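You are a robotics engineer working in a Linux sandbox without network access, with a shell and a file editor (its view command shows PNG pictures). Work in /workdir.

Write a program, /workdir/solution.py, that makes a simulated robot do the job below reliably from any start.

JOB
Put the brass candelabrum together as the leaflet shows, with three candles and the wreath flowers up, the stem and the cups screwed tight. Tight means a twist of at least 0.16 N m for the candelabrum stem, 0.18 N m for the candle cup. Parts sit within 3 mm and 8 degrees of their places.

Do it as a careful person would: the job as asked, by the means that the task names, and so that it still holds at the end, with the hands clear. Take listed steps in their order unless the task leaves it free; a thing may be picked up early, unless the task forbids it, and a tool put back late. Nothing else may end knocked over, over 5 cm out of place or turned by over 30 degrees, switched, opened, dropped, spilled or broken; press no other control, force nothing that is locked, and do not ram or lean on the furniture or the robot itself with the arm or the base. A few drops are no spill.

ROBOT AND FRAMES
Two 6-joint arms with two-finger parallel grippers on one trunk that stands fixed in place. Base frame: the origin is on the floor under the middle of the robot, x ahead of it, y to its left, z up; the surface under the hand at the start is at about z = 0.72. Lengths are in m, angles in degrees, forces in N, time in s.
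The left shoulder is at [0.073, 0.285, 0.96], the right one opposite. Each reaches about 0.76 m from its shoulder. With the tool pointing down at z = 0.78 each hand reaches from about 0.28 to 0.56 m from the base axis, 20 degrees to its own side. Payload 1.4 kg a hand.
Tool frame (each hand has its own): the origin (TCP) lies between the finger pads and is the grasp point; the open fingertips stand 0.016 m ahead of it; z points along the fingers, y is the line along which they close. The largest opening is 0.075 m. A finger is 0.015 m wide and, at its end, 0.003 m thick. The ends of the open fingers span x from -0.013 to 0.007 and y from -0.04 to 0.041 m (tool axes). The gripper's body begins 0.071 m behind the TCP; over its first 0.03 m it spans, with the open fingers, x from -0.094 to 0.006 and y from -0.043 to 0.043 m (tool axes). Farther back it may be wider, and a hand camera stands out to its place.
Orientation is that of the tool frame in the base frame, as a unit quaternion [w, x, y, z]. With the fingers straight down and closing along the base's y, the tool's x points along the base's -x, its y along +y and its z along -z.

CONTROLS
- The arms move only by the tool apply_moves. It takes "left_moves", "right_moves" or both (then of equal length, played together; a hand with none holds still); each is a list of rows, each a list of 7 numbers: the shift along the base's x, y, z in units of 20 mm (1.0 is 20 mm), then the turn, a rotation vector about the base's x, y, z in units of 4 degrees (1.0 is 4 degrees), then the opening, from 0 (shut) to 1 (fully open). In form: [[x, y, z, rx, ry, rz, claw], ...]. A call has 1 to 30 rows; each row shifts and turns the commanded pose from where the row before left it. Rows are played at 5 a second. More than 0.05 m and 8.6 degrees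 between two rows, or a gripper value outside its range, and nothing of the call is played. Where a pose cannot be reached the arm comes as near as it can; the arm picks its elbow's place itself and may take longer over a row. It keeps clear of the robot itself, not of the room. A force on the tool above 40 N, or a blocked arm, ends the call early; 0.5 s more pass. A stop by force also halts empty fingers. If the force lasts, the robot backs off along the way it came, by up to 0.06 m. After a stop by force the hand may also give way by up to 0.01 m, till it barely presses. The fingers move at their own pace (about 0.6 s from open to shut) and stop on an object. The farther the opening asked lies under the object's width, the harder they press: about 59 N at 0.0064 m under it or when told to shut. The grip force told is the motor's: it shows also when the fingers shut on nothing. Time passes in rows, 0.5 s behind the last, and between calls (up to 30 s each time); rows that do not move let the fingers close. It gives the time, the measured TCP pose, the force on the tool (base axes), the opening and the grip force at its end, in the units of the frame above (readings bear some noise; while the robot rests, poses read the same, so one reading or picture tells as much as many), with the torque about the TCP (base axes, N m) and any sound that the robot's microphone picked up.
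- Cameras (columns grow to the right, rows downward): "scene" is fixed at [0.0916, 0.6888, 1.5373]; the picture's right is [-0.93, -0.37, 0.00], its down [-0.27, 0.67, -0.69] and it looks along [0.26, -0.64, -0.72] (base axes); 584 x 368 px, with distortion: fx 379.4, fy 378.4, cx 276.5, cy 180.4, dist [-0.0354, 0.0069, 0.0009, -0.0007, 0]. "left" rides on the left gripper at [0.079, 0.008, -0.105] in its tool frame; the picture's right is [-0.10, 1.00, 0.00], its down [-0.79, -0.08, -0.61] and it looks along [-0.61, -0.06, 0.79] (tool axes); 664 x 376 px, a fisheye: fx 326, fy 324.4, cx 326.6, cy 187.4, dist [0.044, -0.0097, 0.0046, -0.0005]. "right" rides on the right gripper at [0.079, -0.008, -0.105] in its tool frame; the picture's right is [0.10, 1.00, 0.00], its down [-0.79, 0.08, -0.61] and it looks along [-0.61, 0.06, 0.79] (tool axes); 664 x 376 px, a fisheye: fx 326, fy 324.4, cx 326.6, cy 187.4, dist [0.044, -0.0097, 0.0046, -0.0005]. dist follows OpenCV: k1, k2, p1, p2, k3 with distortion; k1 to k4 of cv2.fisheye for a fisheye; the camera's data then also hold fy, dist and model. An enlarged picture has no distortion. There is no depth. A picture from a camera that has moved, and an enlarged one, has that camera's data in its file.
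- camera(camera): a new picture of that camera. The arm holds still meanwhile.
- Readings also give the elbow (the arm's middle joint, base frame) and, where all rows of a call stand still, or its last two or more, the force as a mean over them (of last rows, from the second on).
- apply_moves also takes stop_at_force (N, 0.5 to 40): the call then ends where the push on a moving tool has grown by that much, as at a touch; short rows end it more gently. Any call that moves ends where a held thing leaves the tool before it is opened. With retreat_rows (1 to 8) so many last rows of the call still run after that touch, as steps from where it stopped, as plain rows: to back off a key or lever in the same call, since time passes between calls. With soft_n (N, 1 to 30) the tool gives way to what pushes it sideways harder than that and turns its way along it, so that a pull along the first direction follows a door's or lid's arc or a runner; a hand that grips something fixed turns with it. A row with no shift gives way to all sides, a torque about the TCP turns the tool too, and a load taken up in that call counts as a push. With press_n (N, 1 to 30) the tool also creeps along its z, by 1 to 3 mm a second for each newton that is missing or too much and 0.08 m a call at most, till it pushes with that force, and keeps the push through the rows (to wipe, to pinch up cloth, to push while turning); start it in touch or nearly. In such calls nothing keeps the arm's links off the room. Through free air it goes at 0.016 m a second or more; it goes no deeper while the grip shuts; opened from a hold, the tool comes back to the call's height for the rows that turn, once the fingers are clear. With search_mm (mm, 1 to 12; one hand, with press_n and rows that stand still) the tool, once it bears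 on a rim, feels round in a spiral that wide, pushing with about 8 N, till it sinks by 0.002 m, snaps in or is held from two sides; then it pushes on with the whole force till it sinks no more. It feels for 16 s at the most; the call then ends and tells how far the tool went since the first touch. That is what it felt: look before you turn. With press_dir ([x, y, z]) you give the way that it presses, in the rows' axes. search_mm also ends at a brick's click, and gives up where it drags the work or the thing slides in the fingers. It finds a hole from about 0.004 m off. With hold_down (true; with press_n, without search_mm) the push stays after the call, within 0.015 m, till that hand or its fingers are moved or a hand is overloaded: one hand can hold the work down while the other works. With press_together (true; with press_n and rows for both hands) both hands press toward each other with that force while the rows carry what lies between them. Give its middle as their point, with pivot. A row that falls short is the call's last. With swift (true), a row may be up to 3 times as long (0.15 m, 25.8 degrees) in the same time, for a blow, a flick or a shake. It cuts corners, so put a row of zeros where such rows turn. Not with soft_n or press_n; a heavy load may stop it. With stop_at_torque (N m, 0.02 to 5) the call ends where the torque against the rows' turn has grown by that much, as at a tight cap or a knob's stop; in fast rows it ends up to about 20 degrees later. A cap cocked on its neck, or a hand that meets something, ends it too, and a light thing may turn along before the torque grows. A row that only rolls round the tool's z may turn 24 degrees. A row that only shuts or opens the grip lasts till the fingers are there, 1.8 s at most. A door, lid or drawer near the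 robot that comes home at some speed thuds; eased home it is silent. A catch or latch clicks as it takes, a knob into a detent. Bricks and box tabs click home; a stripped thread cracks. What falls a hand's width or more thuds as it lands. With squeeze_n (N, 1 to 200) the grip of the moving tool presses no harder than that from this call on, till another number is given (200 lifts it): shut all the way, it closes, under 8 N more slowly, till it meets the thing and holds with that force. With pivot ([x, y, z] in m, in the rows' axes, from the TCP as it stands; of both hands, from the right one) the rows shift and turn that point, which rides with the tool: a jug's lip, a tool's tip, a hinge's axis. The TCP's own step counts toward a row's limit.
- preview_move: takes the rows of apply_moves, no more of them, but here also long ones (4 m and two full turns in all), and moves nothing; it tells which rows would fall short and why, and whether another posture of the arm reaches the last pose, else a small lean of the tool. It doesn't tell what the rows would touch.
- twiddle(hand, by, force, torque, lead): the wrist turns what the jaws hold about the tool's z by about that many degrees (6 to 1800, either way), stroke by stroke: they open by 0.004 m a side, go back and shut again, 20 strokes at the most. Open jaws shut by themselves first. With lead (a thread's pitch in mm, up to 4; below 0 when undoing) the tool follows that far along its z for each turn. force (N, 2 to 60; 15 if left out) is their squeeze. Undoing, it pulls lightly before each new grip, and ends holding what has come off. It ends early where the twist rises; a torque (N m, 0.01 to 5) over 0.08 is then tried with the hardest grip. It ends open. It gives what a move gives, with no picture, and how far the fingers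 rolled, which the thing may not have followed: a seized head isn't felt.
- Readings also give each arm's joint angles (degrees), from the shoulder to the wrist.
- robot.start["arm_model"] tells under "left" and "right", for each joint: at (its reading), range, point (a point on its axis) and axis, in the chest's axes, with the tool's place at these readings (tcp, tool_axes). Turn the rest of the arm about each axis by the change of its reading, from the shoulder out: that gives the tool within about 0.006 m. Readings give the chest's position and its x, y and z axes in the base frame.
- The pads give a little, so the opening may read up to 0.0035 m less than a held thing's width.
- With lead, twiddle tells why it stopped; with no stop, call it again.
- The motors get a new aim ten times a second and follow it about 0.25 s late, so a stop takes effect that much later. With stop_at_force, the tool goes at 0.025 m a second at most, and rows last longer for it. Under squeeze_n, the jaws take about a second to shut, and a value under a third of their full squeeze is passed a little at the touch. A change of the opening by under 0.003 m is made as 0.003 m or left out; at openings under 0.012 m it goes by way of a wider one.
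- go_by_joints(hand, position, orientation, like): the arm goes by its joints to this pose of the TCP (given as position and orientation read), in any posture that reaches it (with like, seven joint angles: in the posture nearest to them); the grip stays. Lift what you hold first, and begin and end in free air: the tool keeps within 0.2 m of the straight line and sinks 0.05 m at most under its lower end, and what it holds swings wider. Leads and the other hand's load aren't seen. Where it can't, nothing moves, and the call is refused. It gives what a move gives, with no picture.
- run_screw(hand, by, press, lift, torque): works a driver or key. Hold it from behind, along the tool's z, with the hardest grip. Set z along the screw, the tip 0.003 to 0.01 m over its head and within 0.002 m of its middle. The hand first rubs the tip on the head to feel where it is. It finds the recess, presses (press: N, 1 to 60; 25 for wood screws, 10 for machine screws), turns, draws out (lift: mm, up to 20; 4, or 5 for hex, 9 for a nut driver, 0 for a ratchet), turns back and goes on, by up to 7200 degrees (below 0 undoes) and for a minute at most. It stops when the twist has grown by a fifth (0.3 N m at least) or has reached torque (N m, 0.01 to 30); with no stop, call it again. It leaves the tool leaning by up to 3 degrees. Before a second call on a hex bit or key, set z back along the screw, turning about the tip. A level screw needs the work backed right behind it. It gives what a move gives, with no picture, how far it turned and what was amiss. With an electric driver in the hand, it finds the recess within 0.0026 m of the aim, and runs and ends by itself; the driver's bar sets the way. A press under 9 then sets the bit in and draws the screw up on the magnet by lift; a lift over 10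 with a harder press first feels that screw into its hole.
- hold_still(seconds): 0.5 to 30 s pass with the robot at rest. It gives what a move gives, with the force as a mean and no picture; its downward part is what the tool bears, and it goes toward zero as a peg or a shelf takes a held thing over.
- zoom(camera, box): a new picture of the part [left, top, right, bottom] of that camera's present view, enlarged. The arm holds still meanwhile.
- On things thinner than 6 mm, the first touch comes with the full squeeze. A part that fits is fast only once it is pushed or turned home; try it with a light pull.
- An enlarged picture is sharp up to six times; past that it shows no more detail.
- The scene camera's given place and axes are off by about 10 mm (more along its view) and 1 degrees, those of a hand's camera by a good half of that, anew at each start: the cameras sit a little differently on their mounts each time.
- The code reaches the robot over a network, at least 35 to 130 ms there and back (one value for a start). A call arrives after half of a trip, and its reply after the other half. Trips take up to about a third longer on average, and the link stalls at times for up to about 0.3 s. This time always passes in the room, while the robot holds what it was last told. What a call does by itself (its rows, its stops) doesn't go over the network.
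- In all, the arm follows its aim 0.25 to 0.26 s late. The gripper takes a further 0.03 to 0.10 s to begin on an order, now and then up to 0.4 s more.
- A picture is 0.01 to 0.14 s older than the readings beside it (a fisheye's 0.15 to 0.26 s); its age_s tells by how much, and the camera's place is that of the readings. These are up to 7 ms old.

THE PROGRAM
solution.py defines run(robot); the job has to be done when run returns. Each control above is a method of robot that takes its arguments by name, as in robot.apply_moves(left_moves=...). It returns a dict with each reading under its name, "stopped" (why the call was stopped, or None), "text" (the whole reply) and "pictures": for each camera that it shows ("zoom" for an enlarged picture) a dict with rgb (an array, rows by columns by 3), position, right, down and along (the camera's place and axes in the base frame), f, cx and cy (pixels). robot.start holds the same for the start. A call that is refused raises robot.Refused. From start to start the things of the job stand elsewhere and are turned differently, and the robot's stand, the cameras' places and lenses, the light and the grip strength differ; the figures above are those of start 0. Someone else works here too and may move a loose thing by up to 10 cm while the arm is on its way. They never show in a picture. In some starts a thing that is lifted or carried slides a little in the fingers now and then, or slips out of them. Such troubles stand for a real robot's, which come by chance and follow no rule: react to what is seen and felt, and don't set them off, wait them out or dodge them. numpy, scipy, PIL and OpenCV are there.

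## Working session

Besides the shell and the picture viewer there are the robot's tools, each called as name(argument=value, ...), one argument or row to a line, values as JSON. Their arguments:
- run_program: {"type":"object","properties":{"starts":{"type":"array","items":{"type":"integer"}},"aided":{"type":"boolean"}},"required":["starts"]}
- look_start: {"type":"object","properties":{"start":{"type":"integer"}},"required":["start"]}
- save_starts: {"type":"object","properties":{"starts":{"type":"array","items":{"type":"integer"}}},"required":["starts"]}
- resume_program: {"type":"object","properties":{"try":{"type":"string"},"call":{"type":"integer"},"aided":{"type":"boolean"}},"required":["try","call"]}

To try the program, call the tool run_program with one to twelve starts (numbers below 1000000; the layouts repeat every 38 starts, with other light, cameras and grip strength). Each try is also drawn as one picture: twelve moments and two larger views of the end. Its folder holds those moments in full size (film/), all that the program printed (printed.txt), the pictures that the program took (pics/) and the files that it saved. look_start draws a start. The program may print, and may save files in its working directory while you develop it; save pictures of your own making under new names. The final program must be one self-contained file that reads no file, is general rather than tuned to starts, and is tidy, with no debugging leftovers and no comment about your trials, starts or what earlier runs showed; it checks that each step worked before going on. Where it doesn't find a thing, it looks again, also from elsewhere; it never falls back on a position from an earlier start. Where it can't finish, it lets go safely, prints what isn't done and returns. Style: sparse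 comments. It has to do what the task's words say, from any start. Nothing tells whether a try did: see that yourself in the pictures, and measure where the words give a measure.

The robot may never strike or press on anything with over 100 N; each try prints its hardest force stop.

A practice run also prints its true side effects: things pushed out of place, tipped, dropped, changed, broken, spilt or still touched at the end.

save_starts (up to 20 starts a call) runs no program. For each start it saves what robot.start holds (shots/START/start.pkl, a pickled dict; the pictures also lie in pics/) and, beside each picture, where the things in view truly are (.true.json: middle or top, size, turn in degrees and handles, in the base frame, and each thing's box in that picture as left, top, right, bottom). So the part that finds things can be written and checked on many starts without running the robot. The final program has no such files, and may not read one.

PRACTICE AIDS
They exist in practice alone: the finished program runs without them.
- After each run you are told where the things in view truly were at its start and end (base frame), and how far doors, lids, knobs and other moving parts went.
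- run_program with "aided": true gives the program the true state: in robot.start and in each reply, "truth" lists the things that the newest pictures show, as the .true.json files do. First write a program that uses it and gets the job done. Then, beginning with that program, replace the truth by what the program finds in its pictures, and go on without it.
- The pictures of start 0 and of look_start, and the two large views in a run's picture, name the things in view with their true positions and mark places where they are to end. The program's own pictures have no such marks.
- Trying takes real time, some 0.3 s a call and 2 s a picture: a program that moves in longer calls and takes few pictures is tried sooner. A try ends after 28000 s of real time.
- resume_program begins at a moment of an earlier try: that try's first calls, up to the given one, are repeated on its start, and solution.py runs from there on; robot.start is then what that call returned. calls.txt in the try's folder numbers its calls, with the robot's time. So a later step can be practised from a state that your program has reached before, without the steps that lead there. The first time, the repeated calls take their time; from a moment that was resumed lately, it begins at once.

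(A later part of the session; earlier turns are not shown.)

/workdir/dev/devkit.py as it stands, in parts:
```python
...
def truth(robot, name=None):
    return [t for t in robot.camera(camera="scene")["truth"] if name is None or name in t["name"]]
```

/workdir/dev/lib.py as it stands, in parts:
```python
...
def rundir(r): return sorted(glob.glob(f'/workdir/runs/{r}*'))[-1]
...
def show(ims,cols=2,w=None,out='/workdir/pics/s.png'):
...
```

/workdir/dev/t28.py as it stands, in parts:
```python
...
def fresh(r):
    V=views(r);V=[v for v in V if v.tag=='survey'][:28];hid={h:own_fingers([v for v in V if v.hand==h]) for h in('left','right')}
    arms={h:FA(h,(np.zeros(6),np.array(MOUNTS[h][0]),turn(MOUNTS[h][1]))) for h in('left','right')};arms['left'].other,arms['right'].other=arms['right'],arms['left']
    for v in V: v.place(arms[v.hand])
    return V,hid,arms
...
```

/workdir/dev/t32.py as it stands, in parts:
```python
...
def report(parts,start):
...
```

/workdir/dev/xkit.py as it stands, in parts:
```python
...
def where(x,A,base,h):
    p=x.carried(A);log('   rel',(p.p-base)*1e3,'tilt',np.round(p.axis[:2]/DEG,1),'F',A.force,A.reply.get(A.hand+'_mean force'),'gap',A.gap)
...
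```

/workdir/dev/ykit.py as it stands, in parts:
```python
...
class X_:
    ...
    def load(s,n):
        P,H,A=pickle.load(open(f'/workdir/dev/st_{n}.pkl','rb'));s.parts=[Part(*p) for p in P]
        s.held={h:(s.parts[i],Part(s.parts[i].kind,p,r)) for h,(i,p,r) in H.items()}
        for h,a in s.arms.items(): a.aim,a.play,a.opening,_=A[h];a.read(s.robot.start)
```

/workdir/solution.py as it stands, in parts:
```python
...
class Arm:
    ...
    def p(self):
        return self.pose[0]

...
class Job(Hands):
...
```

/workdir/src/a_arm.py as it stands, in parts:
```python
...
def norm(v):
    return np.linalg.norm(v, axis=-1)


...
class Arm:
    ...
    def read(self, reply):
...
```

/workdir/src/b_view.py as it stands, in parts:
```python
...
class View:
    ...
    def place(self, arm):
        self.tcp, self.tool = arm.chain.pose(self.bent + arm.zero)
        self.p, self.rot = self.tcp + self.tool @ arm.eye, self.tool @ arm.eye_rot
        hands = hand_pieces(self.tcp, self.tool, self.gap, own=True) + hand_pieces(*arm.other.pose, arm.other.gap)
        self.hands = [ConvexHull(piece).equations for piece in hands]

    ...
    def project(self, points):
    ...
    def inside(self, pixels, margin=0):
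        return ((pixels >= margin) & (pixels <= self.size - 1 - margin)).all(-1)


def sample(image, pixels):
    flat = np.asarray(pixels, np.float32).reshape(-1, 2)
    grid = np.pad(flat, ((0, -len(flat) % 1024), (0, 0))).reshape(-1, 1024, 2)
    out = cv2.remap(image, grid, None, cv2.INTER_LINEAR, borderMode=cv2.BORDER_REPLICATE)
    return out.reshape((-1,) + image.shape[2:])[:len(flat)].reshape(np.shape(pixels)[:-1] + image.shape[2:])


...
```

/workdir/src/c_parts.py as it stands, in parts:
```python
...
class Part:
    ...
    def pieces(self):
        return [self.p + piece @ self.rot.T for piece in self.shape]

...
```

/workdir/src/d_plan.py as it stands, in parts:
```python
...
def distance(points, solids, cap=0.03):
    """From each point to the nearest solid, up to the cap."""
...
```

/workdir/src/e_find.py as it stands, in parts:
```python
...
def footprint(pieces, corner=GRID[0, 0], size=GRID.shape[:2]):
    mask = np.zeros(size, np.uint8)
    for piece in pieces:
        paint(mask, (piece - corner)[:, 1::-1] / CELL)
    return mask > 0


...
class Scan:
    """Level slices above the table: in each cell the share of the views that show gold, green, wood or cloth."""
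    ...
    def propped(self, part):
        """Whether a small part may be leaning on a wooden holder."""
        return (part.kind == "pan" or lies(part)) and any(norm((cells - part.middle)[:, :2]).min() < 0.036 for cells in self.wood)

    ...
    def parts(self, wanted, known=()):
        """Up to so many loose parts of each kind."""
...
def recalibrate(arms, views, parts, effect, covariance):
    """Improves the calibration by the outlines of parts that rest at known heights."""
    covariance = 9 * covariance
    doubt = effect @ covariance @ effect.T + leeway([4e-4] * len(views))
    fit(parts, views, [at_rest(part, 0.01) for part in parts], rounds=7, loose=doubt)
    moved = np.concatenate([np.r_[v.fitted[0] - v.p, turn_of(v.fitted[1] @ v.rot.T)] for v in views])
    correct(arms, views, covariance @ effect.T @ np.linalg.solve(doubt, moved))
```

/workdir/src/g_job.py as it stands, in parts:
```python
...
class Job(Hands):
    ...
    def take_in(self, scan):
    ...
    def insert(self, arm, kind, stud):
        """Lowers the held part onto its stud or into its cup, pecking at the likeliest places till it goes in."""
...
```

```bash
cd /workdir && cat dev/build.py dev/devkit.py dev/jkit.py dev/ykit.py dev/lib.py dev/lay.py dev/ed.py dev/t32.py dev/t21.py dev/t28.py dev/last.py
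```

```text
import sys,glob
src=''.join(open(f).read() for f in sorted(glob.glob('/workdir/src/*.py')))
if len(sys.argv)>1:
    src+='\n\n'+open('/workdir/dev/devkit.py').read()
    for f in sys.argv[1:]:
        if f!='dev': src+='\n\n'+open(f).read()
open('/workdir/solution.py','w').write(src)
compile(src,'solution.py','exec')
import sys, pickle, os
np.set_printoptions(precision=4, suppress=True, linewidth=150)
LOGF = open("log.txt", "w", buffering=1)
VIEWF = open("views.pkl", "wb")
def log(*w): print(*w, file=LOGF)
def keep(views, tag=""):
    for v in views:
        d = {k: x for k, x in v.__dict__.items() if not k.startswith('_')}; d['tag'] = tag; d['call'] = ROBOT.n
        d['rgb'] = cv2.imencode('.png', v.rgb)[1]
        pickle.dump(d, VIEWF); VIEWF.flush()
def save_cal(arms, name):
    pickle.dump({h: (a.zero, a.eye, a.eye_rot) for h, a in arms.items()}, open(f"/workdir/dev/cal_{name}.pkl", "wb"))
def load_cal(arms, name):
    for h, c in pickle.load(open(f"/workdir/dev/cal_{name}.pkl", "rb")).items():
        arms[h].zero, arms[h].eye, arms[h].eye_rot = c
def truth(robot, name=None):
    return [t for t in robot.camera(camera="scene")["truth"] if name is None or name in t["name"]]
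import io,time
class Counted:
    """wraps the robot; snapshots the job before each call"""
    def __init__(s,robot,n=0):
        s.r,s.n,s.start,s.Refused,s.job=robot,n,robot.start,robot.Refused,None
        s.f=open('states.pkl','wb');s.wall=[];s.last=time.time()
    def snap(s):
        if s.job is None: return
        pickle.dump((s.n,freeze(s.job)),s.f);s.f.flush()
    def __getattr__(s,k):
        def f(**a):
            t0=time.time();s.snap();t=time.time();r=getattr(s.r,k)(**a);s.n+=1;s.wall.append((k,len(a.get('left_moves') or a.get('right_moves') or []),time.time()-t,t0-s.last,r.get('time')));s.last=time.time();return r
        return f
def freeze(job):
    class P(pickle.Pickler):
        def persistent_id(s,o):
            if isinstance(o,Counted) or type(o).__name__=='Robot': return ('robot',)
            if isinstance(o,View): return ('none',)
            if isinstance(o,type) and o.__name__ in globals() and globals()[o.__name__] is o: return ('class',o.__name__)
            if isinstance(o,np.ndarray) and o.ndim==3 and o.dtype==np.uint8: return ('rgb',o.shape)
            if isinstance(o,list):
                for k,v in SHAPES.items():
                    if o is v: return ('shape',k)
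    b=io.BytesIO();P(b).dump(job.__dict__);return b.getvalue()
def thaw(run,n,robot,cls=None):
    import glob
    class U(pickle.Unpickler):
        def persistent_load(s,k): return {'robot':lambda:robot,'none':lambda:None,'class':lambda:globals()[k[1]],'rgb':lambda:np.zeros(k[1],np.uint8),'shape':lambda:SHAPES[k[1]]}[k[0]]()
    with open(sorted(glob.glob(f'/workdir/runs/{run}*'))[-1]+'/states.pkl','rb') as f:
        while True:
            try: m,b=pickle.load(f)
            except EOFError: assert n is None;break
            if m==n: break
    job=(cls or Job).__new__(cls or Job);job.__dict__.update(U(io.BytesIO(b)).load())
    if robot is not None: robot.job=job
    return job
def tell(job,names):
    seen={}
    for c in('left','right'):
        for t in job.arms[0].robot.camera(camera=c).get('truth',[]):
            if any(n in t['name'] for n in names) and norm(np.array(t['centre'][:2])-job.foot.p[:2])<.12: seen[t['name'],tuple(t['centre'])]=t
    for t in seen.values(): log('   TRUE',t['name'],t['centre'],'yaw',t['yaw'],'tilt',t['tilt'],t['foot_top_z'])
def run(robot):
    import traceback
    global ROBOT
    ROBOT=Counted(robot,globals().get('CALL',0))
    try: main(ROBOT)
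    except Exception: log(''.join(traceback.format_exc().splitlines(True)[-9:]))
    ROBOT.snap();W=ROBOT.wall;pickle.dump(W,open('wall.pkl','wb'));log('wall',{k:(sum(w[0]==k for w in W),round(sum(w[2] for w in W if w[0]==k))) for k in{w[0] for w in W}},'rows',sum(w[1] for w in W),'compute',round(sum(w[3] for w in W)))
_log=log
def log(*w): _log(f'[{ROBOT.n}]' if 'ROBOT' in globals() else '',*w)
KINDS={'candelabrum foot':'foot','candelabrum stem':'stem','candle cup':'cup','drip pan':'pan','table candle':'candle','box wreath':'wreath','cross arm':'cross'}
def from_truth(T):
    parts,fixed=[],[]
    for t in T:
        c=np.array(t['centre']);k=KINDS.get(t['name']);yaw=t['yaw']*DEG
        if k is None:
            if t['foot_top_z'][1]>.72 and t['foot_top_z'][0]>.7 and max(t['size'])<.6:
                if 'stand' in t['name']:
                    fixed+=[box([*c[:2],.726],[t['size'][0]/2,t['size'][1]/2,.006],turn(Z*yaw)),drum(np.r_[c[:2],.72],np.r_[c[:2],.777],.012)]
                elif 'candelabrum leaf' in t['name']:
                    fixed.append(box(c+[.03,0,0],np.array(t['size'])/2,turn(Z*yaw)))
                else: fixed.append(box(c,np.array(t['size'])/2,turn(Z*yaw)))
            continue
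        if t['tilt']>60: rot=lying(yaw+(np.pi if k=='cup' else 0))
        else: rot=turn(Z*yaw)
        p=Part(k,c,rot);p.p=c-p.axis*{'cross':-.011,'candle':.0575,'wreath':.0105}.get(k,p.height/2);parts.append(p)
    return parts,fixed
class X_:
    def __init__(s,robot,start=1,cal='0.1489'):
        sys.path.insert(0,'/workdir/dev');import lay
        s.robot=robot;s.arms={h:Arm(robot,h) for h in('left','right')};s.L,s.R=s.arms.values();s.L.other,s.R.other=s.R,s.L
        load_cal(s.arms,cal)
        T=lay.truth(start)
        s.parts,s.fixed=from_truth(T)
        for p in s.parts: p.p=p.p+[-.0028,-.0008,0]
        s.fixed.append(box([.7,.1,.85],[.12,.7,.135]));s.held={}
    def one(s,k,i=0): return [p for p in s.parts if p.kind==k][i]
    def solids(s,arm,skip=()):
        return s.fixed+[o for p in s.parts if p not in skip for o in solids_of(p)]+arm_solids(arm.other)
    def skin(s,arm): return hand_skin(arm.gap,s.held.get(arm.hand,(None,None))[1])
    def travel(s,arm,q,rest=1):
        w=route(arm,q,s.solids(arm,[s.held.get(arm.hand,(None,))[0]]),s.skin(arm))
        if w is None: raise Trouble('no route')
        path=[];q0=arm.q
        for k in w: path+=list(arm.sweep(k,q0));q0=k
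        r=arm.follow(path,rest=rest)
        if r: log('STOP',r)
    def view(s,arm,t,rad,bear=(-np.pi,np.pi),el=(.6,1.2),far=(.17,.3),tag=''):
        q,al,c=viewpoints(arm,t,s.solids(arm),s.skin(arm),bear,el,far)
        if not len(q): log('no viewpoint');return None
        s.travel(arm,q[0],2);return keep(arm.zoom(t,rad),tag)
    def settle(s,arm,p,rot,tol=.0004,n=4):
        for i in range(n):
            arm.move(p,rot,rest=2);e=arm.p-p;log('   settle',e*1e3,np.round(turn_of(arm.rot@rot.T)/DEG,2))
            if norm(e)<tol:break
    def grab(s,arm,part):
        p,r=arm.pose;s.held[arm.hand]=(part,Part(part.kind,(part.p-p)@r,r.T@part.rot))
    def carried(s,arm):
        part,h=s.held[arm.hand];p,r=arm.pose;part.p,part.rot=p+r@h.p,r@h.rot;return part
    def save(s,n): pickle.dump(([(p.kind,p.p,p.rot) for p in s.parts],{h:(s.parts.index(a),b.p,b.rot) for h,(a,b) in s.held.items()},{h:(a.aim,a.play,a.opening,a.load) for h,a in s.arms.items()}),open(f'/workdir/dev/st_{n}.pkl','wb'))
    def load(s,n):
        P,H,A=pickle.load(open(f'/workdir/dev/st_{n}.pkl','rb'));s.parts=[Part(*p) for p in P]
        s.held={h:(s.parts[i],Part(s.parts[i].kind,p,r)) for h,(i,p,r) in H.items()}
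        for h,a in s.arms.items(): a.aim,a.play,a.opening,_=A[h];a.read(s.robot.start)
import glob,pickle,sys,os
for _f in sorted(glob.glob('/workdir/src/*.py')): exec(compile(open(_f).read(),_f,'exec'),globals())
np.set_printoptions(precision=4,suppress=True,linewidth=150)
def rundir(r): return sorted(glob.glob(f'/workdir/runs/{r}*'))[-1]
def views(r,name='views'):
    out=[]
    with open(rundir(r)+f'/{name}.pkl','rb') as f:
        while True:
            try: d=pickle.load(f)
            except EOFError: break
            v=View.__new__(View)
            if d['rgb'].ndim<3: d['rgb']=cv2.imdecode(d['rgb'],1)
            v.__dict__.update(d);out.append(v)
            if hasattr(v,'hands') and v.hands[0].shape[1]==3: v.hands=[ConvexHull(k).equations for k in v.hands]
    return out
def poly(im,uv,col=(255,0,255),k=1):
    cv2.polylines(im,[np.round(((uv+.5)*k-.5)*16).astype(np.int32)],False,col,1,cv2.LINE_AA,4)
def dots(im,uv,col=(255,0,255),k=1):
    for u in np.reshape(uv,(-1,2)):
        u=np.round((u+.5)*k-.5).astype(int)
        if 0<=u[0]<im.shape[1] and 0<=u[1]<im.shape[0]: im[u[1],u[0]]=col
def show(ims,cols=2,w=None,out='/workdir/pics/s.png'):
    ims=[np.dstack([i]*3) if i.ndim==2 else i for i in ims]
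    W=w or max(i.shape[1] for i in ims)
    ims=[cv2.resize(i,(W,int(i.shape[0]*W/i.shape[1])),interpolation=cv2.INTER_AREA if W<i.shape[1] else cv2.INTER_CUBIC) for i in ims]
    rows=[]
    for k in range(0,len(ims),cols):
        r=ims[k:k+cols];H=max(i.shape[0] for i in r)
        r=np.hstack([np.pad(i,((0,H-i.shape[0]),(0,0),(0,0))) for i in r]);rows.append(np.pad(r,((0,0),(0,W*cols-r.shape[1]),(0,0))))
    cv2.imwrite(out,np.vstack(rows)[...,::-1])
def rect(v,o,u,w,ur,wr,s,grid=5,gamma=1):
    """plane o+a*u+b*w, ranges in mm, s px/mm"""
    a,b=np.meshgrid(np.arange(ur[0],ur[1],1/s),np.arange(wr[1],wr[0],-1/s))
    im=sample(v.rgb,v.project(np.array(o)+MM*(a[...,None]*np.array(u)+b[...,None]*np.array(w))))
    im=(255*(im/255.)**gamma).astype(np.uint8);g=im.copy()
    for k in range(-400,400,grid):
        x=int(round((k-ur[0])*s));y=int(round((wr[1]-k)*s))
        cv2.line(g,(x,0),(x,im.shape[0]),(0,255,255));cv2.line(g,(0,y),(im.shape[1],y),(0,255,255))
    im=cv2.addWeighted(im,.72,g,.28,0)
    for k in range(-400,400,2*grid):
        cv2.putText(im,str(k),(int((k-ur[0])*s)-6,10),0,.35,(255,0,255));cv2.putText(im,str(k),(0,int((wr[1]-k)*s)+4),0,.35,(255,0,255))
    return im
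def overlay(v,parts,k=1,fitted=True):
    im=cv2.resize(v.rgb,None,fx=k,fy=k,interpolation=cv2.INTER_CUBIC) if k!=1 else v.rgb.copy()
    p,r=v.p,v.rot
    if fitted and hasattr(v,'fitted'): v.p,v.rot=v.fitted
    for part in parts:
        P,uv,nn=outline(v,part.pieces(),pitch=3/k);b=blocked(v.p,P,v.hands,.0012)
        dots(im,uv[~b],(255,0,255),k);dots(im,uv[b],(0,255,255),k)
    v.p,v.rot=p,r
    return im
def rehand(V):
    for v in V:
        if not hasattr(v,'hands'): v.hands=hand_pieces(v.tcp,v.tool,v.gap,True)
    return V
import json,pickle,numpy as np
def truth(s):
    out=[]
    for c in ['scene','left','right']:
        for t in json.load(open(f'/workdir/shots/{s}/pics/000_{c}.true.json'))['things']:
            if not any(o['name']==t['name'] and np.allclose(o['centre'],t['centre'],atol=2e-3) for o in out): out.append(t)
    return out
if __name__=='__main__':
  for s in range(40):
    T=truth(s)
    d=pickle.load(open(f'/workdir/shots/{s}/start.pkl','rb'))
    print('==',s,'scene',d['pictures']['scene']['position'],d['pictures']['scene']['rgb'].shape,round(d['pictures']['scene']['f']), 'L',d['left_position'],'R',d['right_position'])
    if s<6:
      for t in sorted(T,key=lambda t:t['name']):
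        print('   ',t['name'],t['centre'],t['size'],t['yaw'],t['tilt'],t['foot_top_z'],{k:v for k,v in t.items() if k not in ('name','centre','size','yaw','tilt','foot_top_z','box')})
def sub(p,a,b):
    p='/workdir/src/'+p+'.py' if '/' not in p else p
    s=open(p).read();assert s.count(a)==1,(p,s.count(a),a);open(p,'w').write(s.replace(a,b))
import sys;ARGS=sys.argv[1:];sys.argv=['','']
exec(open('dev/t29.py').read().split("for r in")[0])
def report(parts,start):
    T=[t for t in lay.truth(start%38) if t['name'] in KINDS];mid=lambda p:p.at({'cross':-.011,'candle':.0575,'wreath':.0105}.get(p.kind,p.height/2))
    pairs=[]
    for t in T:
        P=[p for p in parts if p.kind==KINDS[t['name']] and norm(mid(p)-t['centre'])<.035]
        if P: pairs.append((t,P[0]))
        else: print('   MISSING',t['name'],t['centre'])
    for p in parts:
        if all(p is not q for _,q in pairs): print('   FALSE',p.kind,p.middle)
    a=np.array([t['centre'] for t,_ in pairs]);b=np.array([mid(p) for _,p in pairs]);c=a.mean(0)
    J=np.vstack([[[1,0,-(p-c)[1]],[0,1,(p-c)[0]]] for p in a]);x=np.linalg.lstsq(J,(b-a)[:,:2].ravel(),rcond=None)[0];e=b-a;e[:,:2]-=(J@x).reshape(-1,2)
    print('   offset',np.round(x[:2]*1e3,1),round(x[2]/DEG,2),'rms',np.round(np.sqrt((e**2).mean(0))*1e3,1))
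    for (t,p),k in zip(pairs,e):
        tilt=angle(p.axis,Z)/DEG;yaw=np.arctan2(*p.axis[1::-1])/DEG+(180 if p.kind=='cup' else 0) if t['tilt']>60 else np.arctan2(*p.rot[1::-1,0])/DEG
        dy=wrap((yaw-t['yaw'])*DEG*(1+(p.kind=='cross')))/DEG if t['tilt']>60 or p.kind=='cross' else 0
        if norm(k)>.002 or abs(tilt-t['tilt'])>3 or abs(dy)>4 or t['tilt'] not in(0,90): print('     ',p.kind,np.round(k*1e3,1),'tilt',round(tilt),t['tilt'],'dyaw',round(dy))
if __name__!='lib':
  for r in ARGS or ['042_start%d'%k for k in (0,2,4,6,7,8)]:
    V,hid,arms=fresh(r);cal,E_,C_=pickle.load(open(rundir(r)+'/ba.pkl','rb'))
    for h,a in arms.items(): a.zero,a.eye,a.eye_rot=cal[h]
    for v in V: v.place(arms[v.hand])
    t=time.time();sc=Scan(V,hid,doubt=.002);P=[p for p in sc.parts(COUNTS) if p.kind!='wreath' and not(sc.propped(p) and p.kind=='pan')]
    print(r,len(P));recalibrate(arms,V,P,E_,C_)
    Q=[p.copy() for p in P];fit(Q,V,[np.array(at_rest(p))*[1,1,20,1,1,1] for p in Q],rounds=5,search=.003,loose=leeway([3e-4]*28));print('   free z',[(p.kind[:3],round(float(q.p[2]-p.p[2])*1e3,1)) for p,q in zip(P,Q)])
    sc=Scan(V,hid);parts=sc.parts(COUNTS);print('  ',round(time.time()-t),'s',np.round(sc.near_edge(),3));report(parts,int(r.split('start')[1]))
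    pickle.dump(({h:(a.zero,a.eye,a.eye_rot) for h,a in arms.items()},[(p.kind,p.p,p.rot) for p in parts]),open(rundir(r)+'/found.pkl','wb'))
exec(open('dev/lib.py').read());exec(open('dev/ykit.py').read())
import time;sys.path.insert(0,'dev');import lay
def compare(parts,start):
    T=[t for t in lay.truth(start%38) if t['name'] in KINDS]
    for t in sorted(T,key=lambda t:t['name']):
        k=KINDS[t['name']];c=np.array(t['centre'])
        P=[p for p in parts if p.kind==k]
        mid=lambda p:p.at({'cross':-.011,'candle':.0575,'wreath':.0105}.get(k,p.height/2))
        if not P: print('   MISSING',k,c);continue
        p=min(P,key=lambda p:norm(mid(p)-c))
        yaw=np.arctan2(*p.axis[1::-1])/DEG+(180 if k=='cup' else 0) if t['tilt']>60 else np.arctan2(*p.rot[1::-1,0])/DEG
        print('   ',k,np.round((mid(p)-c)*1e3,1),'tilt',round(angle(p.axis,Z)/DEG),t['tilt'],'dyaw',round(wrap((yaw-t['yaw'])*DEG*(1+(k=='cross')))/DEG) if t['tilt']>60 or k=='cross' else '')
if __name__=='__main__':
  for r in sys.argv[1:]:
    V=views(r);S=pickle.load(open(rundir(r)+'/survey.pkl','rb'));t=time.time()
    sc=Scan(V,S['hidden']);parts=sc.parts(COUNTS);print(r,time.time()-t,sc.near_edge())
    compare(parts,int(r.split('start')[1]))
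__name__='x'
exec(open('dev/t21.py').read())
class FA:
    def __init__(s,h,c): s.hand=h;s.chain=Chain(1 if h=='left' else -1);s.zero,s.eye,s.eye_rot=c;s.gap=.075
    @property
    def pose(s): return s.chain.pose(PARK)
def fresh(r):
    V=views(r);V=[v for v in V if v.tag=='survey'][:28];hid={h:own_fingers([v for v in V if v.hand==h]) for h in('left','right')}
    arms={h:FA(h,(np.zeros(6),np.array(MOUNTS[h][0]),turn(MOUNTS[h][1]))) for h in('left','right')};arms['left'].other,arms['right'].other=arms['right'],arms['left']
    for v in V: v.place(arms[v.hand])
    return V,hid,arms
if sys.argv[1]=='ba':
  for r in ['042_start%d'%k for k in (0,2,4,6,7,8)]:
    V,hid,arms=fresh(r);E_,C_=calibrate(arms,V,hid)
    s=np.sqrt(np.diag(C_)).reshape(2,12);print('  sigma',np.round(s[:,:6]/DEG,2).tolist(),np.round(s[:,6:9]*1e3,2).tolist())
    pickle.dump(({h:(a.zero,a.eye,a.eye_rot) for h,a in arms.items()},E_,C_),open(rundir(r)+'/ba.pkl','wb'))
exec(open('/workdir/dev/lib.py').read())
d=sorted(glob.glob('/workdir/runs/*'))[-1];r=os.path.basename(d)[:3];print(d,open(d+'/calls.txt').read().splitlines()[-1])
print('\n'.join(l[:400] for l in open(d+'/log.txt').read().splitlines()))
V=views(r);print([v.tag for v in V])
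if V: show([v.rgb for v in V[-int(sys.argv[1]) if len(sys.argv)>1 else -8:]],4,400)
```

```bash
cd /workdir && python3 dev/build.py && python3 - <<'E'
import sys;sys.path.insert(0,'dev');import lay
for s in (0,5):
  for t in sorted(lay.truth(s),key=lambda t:t['name']): print(t['name'],t['centre'],t['size'],t['yaw'],t['tilt'],t['foot_top_z'])
  print()
E
cat dev/t29.py; ls runs | tail -20
```

```text
box wreath [0.356, 0.254, 0.73] [0.12, 0.12, 0.021] 133.0 0 [0.72, 0.741]
candelabrum foot [0.481, -0.039, 0.738] [0.124, 0.124, 0.036] -4.0 0 [0.72, 0.756]
candelabrum stem [0.338, 0.089, 0.734] [0.029, 0.029, 0.104] -93.0 90 [0.72, 0.749]
candle block [0.504, -0.262, 0.733] [0.21, 0.05, 0.026] -81.0 0 [0.72, 0.746]
candle cup [0.392, -0.195, 0.734] [0.029, 0.029, 0.036] 175.0 90 [0.72, 0.749]
candle cup [0.341, -0.012, 0.734] [0.029, 0.029, 0.036] 172.0 90 [0.72, 0.749]
candle cup [0.239, -0.2, 0.734] [0.029, 0.029, 0.036] -104.0 90 [0.72, 0.749]
cross arm [0.349, 0.418, 0.771] [0.198, 0.026, 0.062] 6.0 0 [0.74, 0.802]
drip pan [0.22, -0.347, 0.726] [0.054, 0.051, 0.012] 90.0 0 [0.72, 0.732]
drip pan [0.31, -0.095, 0.726] [0.054, 0.051, 0.012] 75.0 0 [0.72, 0.732]
drip pan [0.299, -0.368, 0.731] [0.054, 0.051, 0.012] 112.0 22 [0.712, 0.749]
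drip pan board [0.31, -0.245, 0.731] [0.23, 0.05, 0.022] -90.0 0 [0.72, 0.742]
rattle leaflet [0.671, -0.21, 0.853] [0.42, 0.193, 0.265] 90.0 0 [0.72, 0.985]
table candle [0.492, -0.188, 0.783] [0.022, 0.022, 0.115] -81.0 0 [0.726, 0.841]
table candle [0.504, -0.262, 0.783] [0.022, 0.022, 0.115] -81.0 0 [0.726, 0.841]
table candle [0.516, -0.336, 0.783] [0.022, 0.022, 0.115] -81.0 0 [0.726, 0.841]

box wreath [0.327, 0.111, 0.73] [0.12, 0.12, 0.021] -93.0 0 [0.72, 0.741]
branch stand [0.439, 0.273, 0.759] [0.08, 0.14, 0.078] -128.0 0 [0.72, 0.798]
candelabrum foot [0.482, -0.05, 0.738] [0.124, 0.124, 0.036] 172.0 0 [0.72, 0.756]
candelabrum stem [0.483, 0.11, 0.734] [0.029, 0.029, 0.104] -2.0 90 [0.72, 0.749]
candle block [0.489, -0.306, 0.733] [0.21, 0.05, 0.026] -90.0 0 [0.72, 0.746]
candle cup [0.536, -0.46, 0.734] [0.029, 0.029, 0.036] -110.0 90 [0.72, 0.749]
candle cup [0.303, -0.053, 0.734] [0.029, 0.029, 0.036] 118.0 90 [0.72, 0.749]
candle cup [0.42, -0.433, 0.734] [0.029, 0.029, 0.036] -13.0 90 [0.72, 0.749]
cross arm [0.439, 0.273, 0.771] [0.198, 0.026, 0.062] -38.0 0 [0.74, 0.802]
drip pan [0.292, -0.453, 0.726] [0.054, 0.051, 0.012] -4.0 0 [0.72, 0.732]
drip pan [0.379, -0.291, 0.726] [0.054, 0.051, 0.012] 104.0 0 [0.72, 0.732]
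drip pan [0.295, -0.134, 0.726] [0.054, 0.051, 0.012] -88.0 0 [0.72, 0.732]
drip pan board [0.31, -0.295, 0.731] [0.23, 0.05, 0.022] -90.0 0 [0.72, 0.742]
table candle [0.489, -0.231, 0.783] [0.022, 0.022, 0.115] -90.0 0 [0.726, 0.841]
table candle [0.489, -0.306, 0.783] [0.022, 0.022, 0.115] -90.0 0 [0.726, 0.841]
table candle [0.489, -0.381, 0.783] [0.022, 0.022, 0.115] -90.0 0 [0.726, 0.841]

import sys;A=sys.argv[:];sys.argv=['','']
exec(open('dev/t28.py').read())
def true_parts(start):
    T=[t for t in lay.truth(start%38) if t['name'] in KINDS and not(t['name']=='drip pan' and (t['tilt']>0 or t['foot_top_z'][0]>.721)) and 'wreath' not in t['name']]
    P=from_truth(T)[0]
    for p in P:
        if p.axis[2]<.5: p.p[2]=TABLE+LYING_HEIGHT[p.kind]
        elif p.kind in('foot','pan'): p.p[2]=TABLE
    return P
def rigid(a,b):
    c=a.mean(0);J=np.vstack([np.c_[np.eye(3),-skew(p-c),(p-c)[:,None]] for p in a]);x=np.linalg.lstsq(J,(b-a).ravel(),rcond=None)[0]
    return x,((b-a).ravel()-J@x).reshape(-1,3)
for r in ['042_start%d'%k for k in (0,2,4,6,7,8)]:
    V,hid,arms=fresh(r);cal,E_,C_=pickle.load(open(rundir(r)+'/ba.pkl','rb'))
    for h,a in arms.items(): a.zero,a.eye,a.eye_rot=cal[h]
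    for v in V: v.place(arms[v.hand])
    T=true_parts(int(r[-1]));P=[p.copy() for p in T];t=time.time()
    sp=[[.02,.02,.01,.004,.004,.1 if p.axis[2]<.5 or p.kind=='cross' else 1e-3] for p in P]
    sc=Scan(V,hid);f=max(sc.guesses(*POSES[0]),key=lambda g:g[0])[1];d=f.p-[p for p in T if p.kind=='foot'][0].p
    for p in P: p.p=p.p+d
    res=fit(P,V,sp,search=.008,rounds=7,loose=E_@C_@E_.T+leeway([4e-4]*28))
    x,e=rigid(np.array([p.middle for p in T]),np.array([p.middle for p in P]))
    print(r,round(time.time()-t),'shift',np.round(x[:3]*1e3,1),'turn',np.round(x[3:6]/DEG,2),'scale',round(x[6]*100,2),'% resid',np.round(e.std(0)*1e3,1),np.round([k[0] for k in res],2))
    print('     ',[(p.kind,*np.round(k*1e3,1).tolist()) for p,k in zip(P,e)])
035_start1
036_start1
037_start1
038_start1
039_start1
040_start1
041_start1
042_start0
042_start2
042_start4
042_start6
042_start7
042_start8
043_start1
044_start1
045_start1
046_start1
047_start1
048_start1
049_start1
```

```bash
cd /workdir && cat > dev/t33.py <<'E'
import sys;ARGS=sys.argv[1:];sys.argv=['','']
exec(open('dev/t28.py').read())
_n=__name__;__name__='lib';exec('def report'+open('dev/t32.py').read().split('def report')[1])
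def draw_solids(solids,parts,im=None):
    im=np.full(GRID.shape[:2]+(3,),255,np.uint8) if im is None else im
    for h,col in((.003,(200,200,255)),(.02,(120,120,255)),(.04,(255,160,0)),(.08,(255,0,0))):
        m=distance(GRID+Z*h,solids)<0;e=m&~ndimage.binary_erosion(m);im[e]=col
    m=footprint([k for p in parts for k in p.pieces()]);im[m&~ndimage.binary_erosion(m)]=(0,255,0)
    return cv2.resize(im[::-1,::-1],None,fx=1.5,fy=1.5,interpolation=cv2.INTER_NEAREST)
def ortho(V,h=0.004):
    tot=[]
    for v in V:
        P=GRID+Z*h;uv=v.project(P);ok=v.inside(uv,3)&(norm(P-v.p)<.6)&~sample(HID[v.hand].astype(np.uint8),uv).astype(bool)
        tot.append(np.where(ok[...,None],sample(v.rgb,uv),np.nan).astype(np.float32))
    import warnings;warnings.simplefilter('ignore')
    return np.nan_to_num(np.nanmedian(tot,0)).astype(np.uint8)
log=lambda *a:None
ims=[]
for r in ARGS or ['042_start%d'%k for k in (0,2,4,6,7,8)]:
    V,HID,arms=fresh(r);cal,E_,C_=pickle.load(open(rundir(r)+'/ba.pkl','rb'))
    for h,a in arms.items(): a.zero,a.eye,a.eye_rot=cal[h]
    for v in V: v.place(arms[v.hand])
    t=time.time();sc=Scan(V,HID,doubt=.002);P=[p for p in sc.parts(COUNTS) if p.kind not in('wreath','pan') and not sc.propped(p)]
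    print(r,len(P));recalibrate(arms,V,P,E_,C_)
    job=Job.__new__(Job);job.arms=[];job.parts=[];job.fixtures=[];job.mounted={};job.foot=job.edge=None
    job.take_in(Scan(V,HID));print('  ',round(time.time()-t),'s',job.edge,job.wall,len(job.fixtures),len(job.clutter));s=int(r.split('start')[1]);report(job.parts,s)
    print('   ',[(t['name'],t['centre']) for t in lay.truth(s%38) if 'board' in t['name'] or 'leaf' in t['name']])
    ims.append(draw_solids(job.fixtures+job.clutter,job.parts,ortho(V)))
show(ims,2)
E
python3 dev/t33.py
```

```text
042_start0 9
   24 s 0.18000000000000005 0.561 9 27
   offset [7.5 4.3] 0.47 rms [0.5 0.6 0.6]
      pan [ 0.5 -0.7  1.5] tilt 9 0 dyaw 0
      pan [ 0.1  0.1 -0. ] tilt 24 22 dyaw 0
    [('drip pan board', [0.31, -0.245, 0.731]), ('rattle leaflet', [0.671, -0.21, 0.853])]
042_start2 9
   24 s 0.16400000000000003 0.545 12 26
   offset [-8.4 -1.8] 0.4 rms [0.8 0.4 0.6]
      pan [-2.3 -0.1 -0.2] tilt 0 0 dyaw 0
      pan [ 0.9 -0.4  1.4] tilt 4 0 dyaw 0
    [('drip pan board', [0.31, -0.295, 0.731])]
042_start4 9
   23 s 0.16000000000000003 0.541 9 23
   offset [-12.9  -2.1] -0.47 rms [0.9 0.5 0.9]
      pan [-0.4  0.1  2.4] tilt 26 22 dyaw 0
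    [('drip pan board', [0.31, -0.195, 0.731]), ('candelabrum leaflet', [0.659, 0.312, 0.853])]
042_start6 8
   23 s 0.2280000000000001 0.6010000000000001 10 25
   offset [ 2.9 10.4] 1.17 rms [1.1 1.4 0.4]
      cross [ 1.6  1.8 -0.1] tilt 0 0 dyaw 2
      pan [-1.7 -1.1  0.2] tilt 4 0 dyaw 0
      cup [-1.   2.   0.4] tilt 90 90 dyaw 1
      cup [ 1.1 -2.1  0.5] tilt 90 90 dyaw 1
    [('drip pan board', [0.348, -0.144, 0.731]), ('candelabrum leaflet', [0.7, 0.35, 0.853])]
042_start7 8
   23 s 0.27000000000000013 0.639126729557835 9 29
   offset [-6.4 16.4] 2.03 rms [0.6 0.8 0.6]
    []
042_start8 9
   25 s 0.21200000000000008 0.5890000000000001 9 29
   offset [-10.9   5.3] 0.68 rms [0.5 0.4 0.8]
      pan [-0.7  0.2 -2.3] tilt 0 8 dyaw 0
    [('drip pan board', [0.365, -0.261, 0.731])]
```

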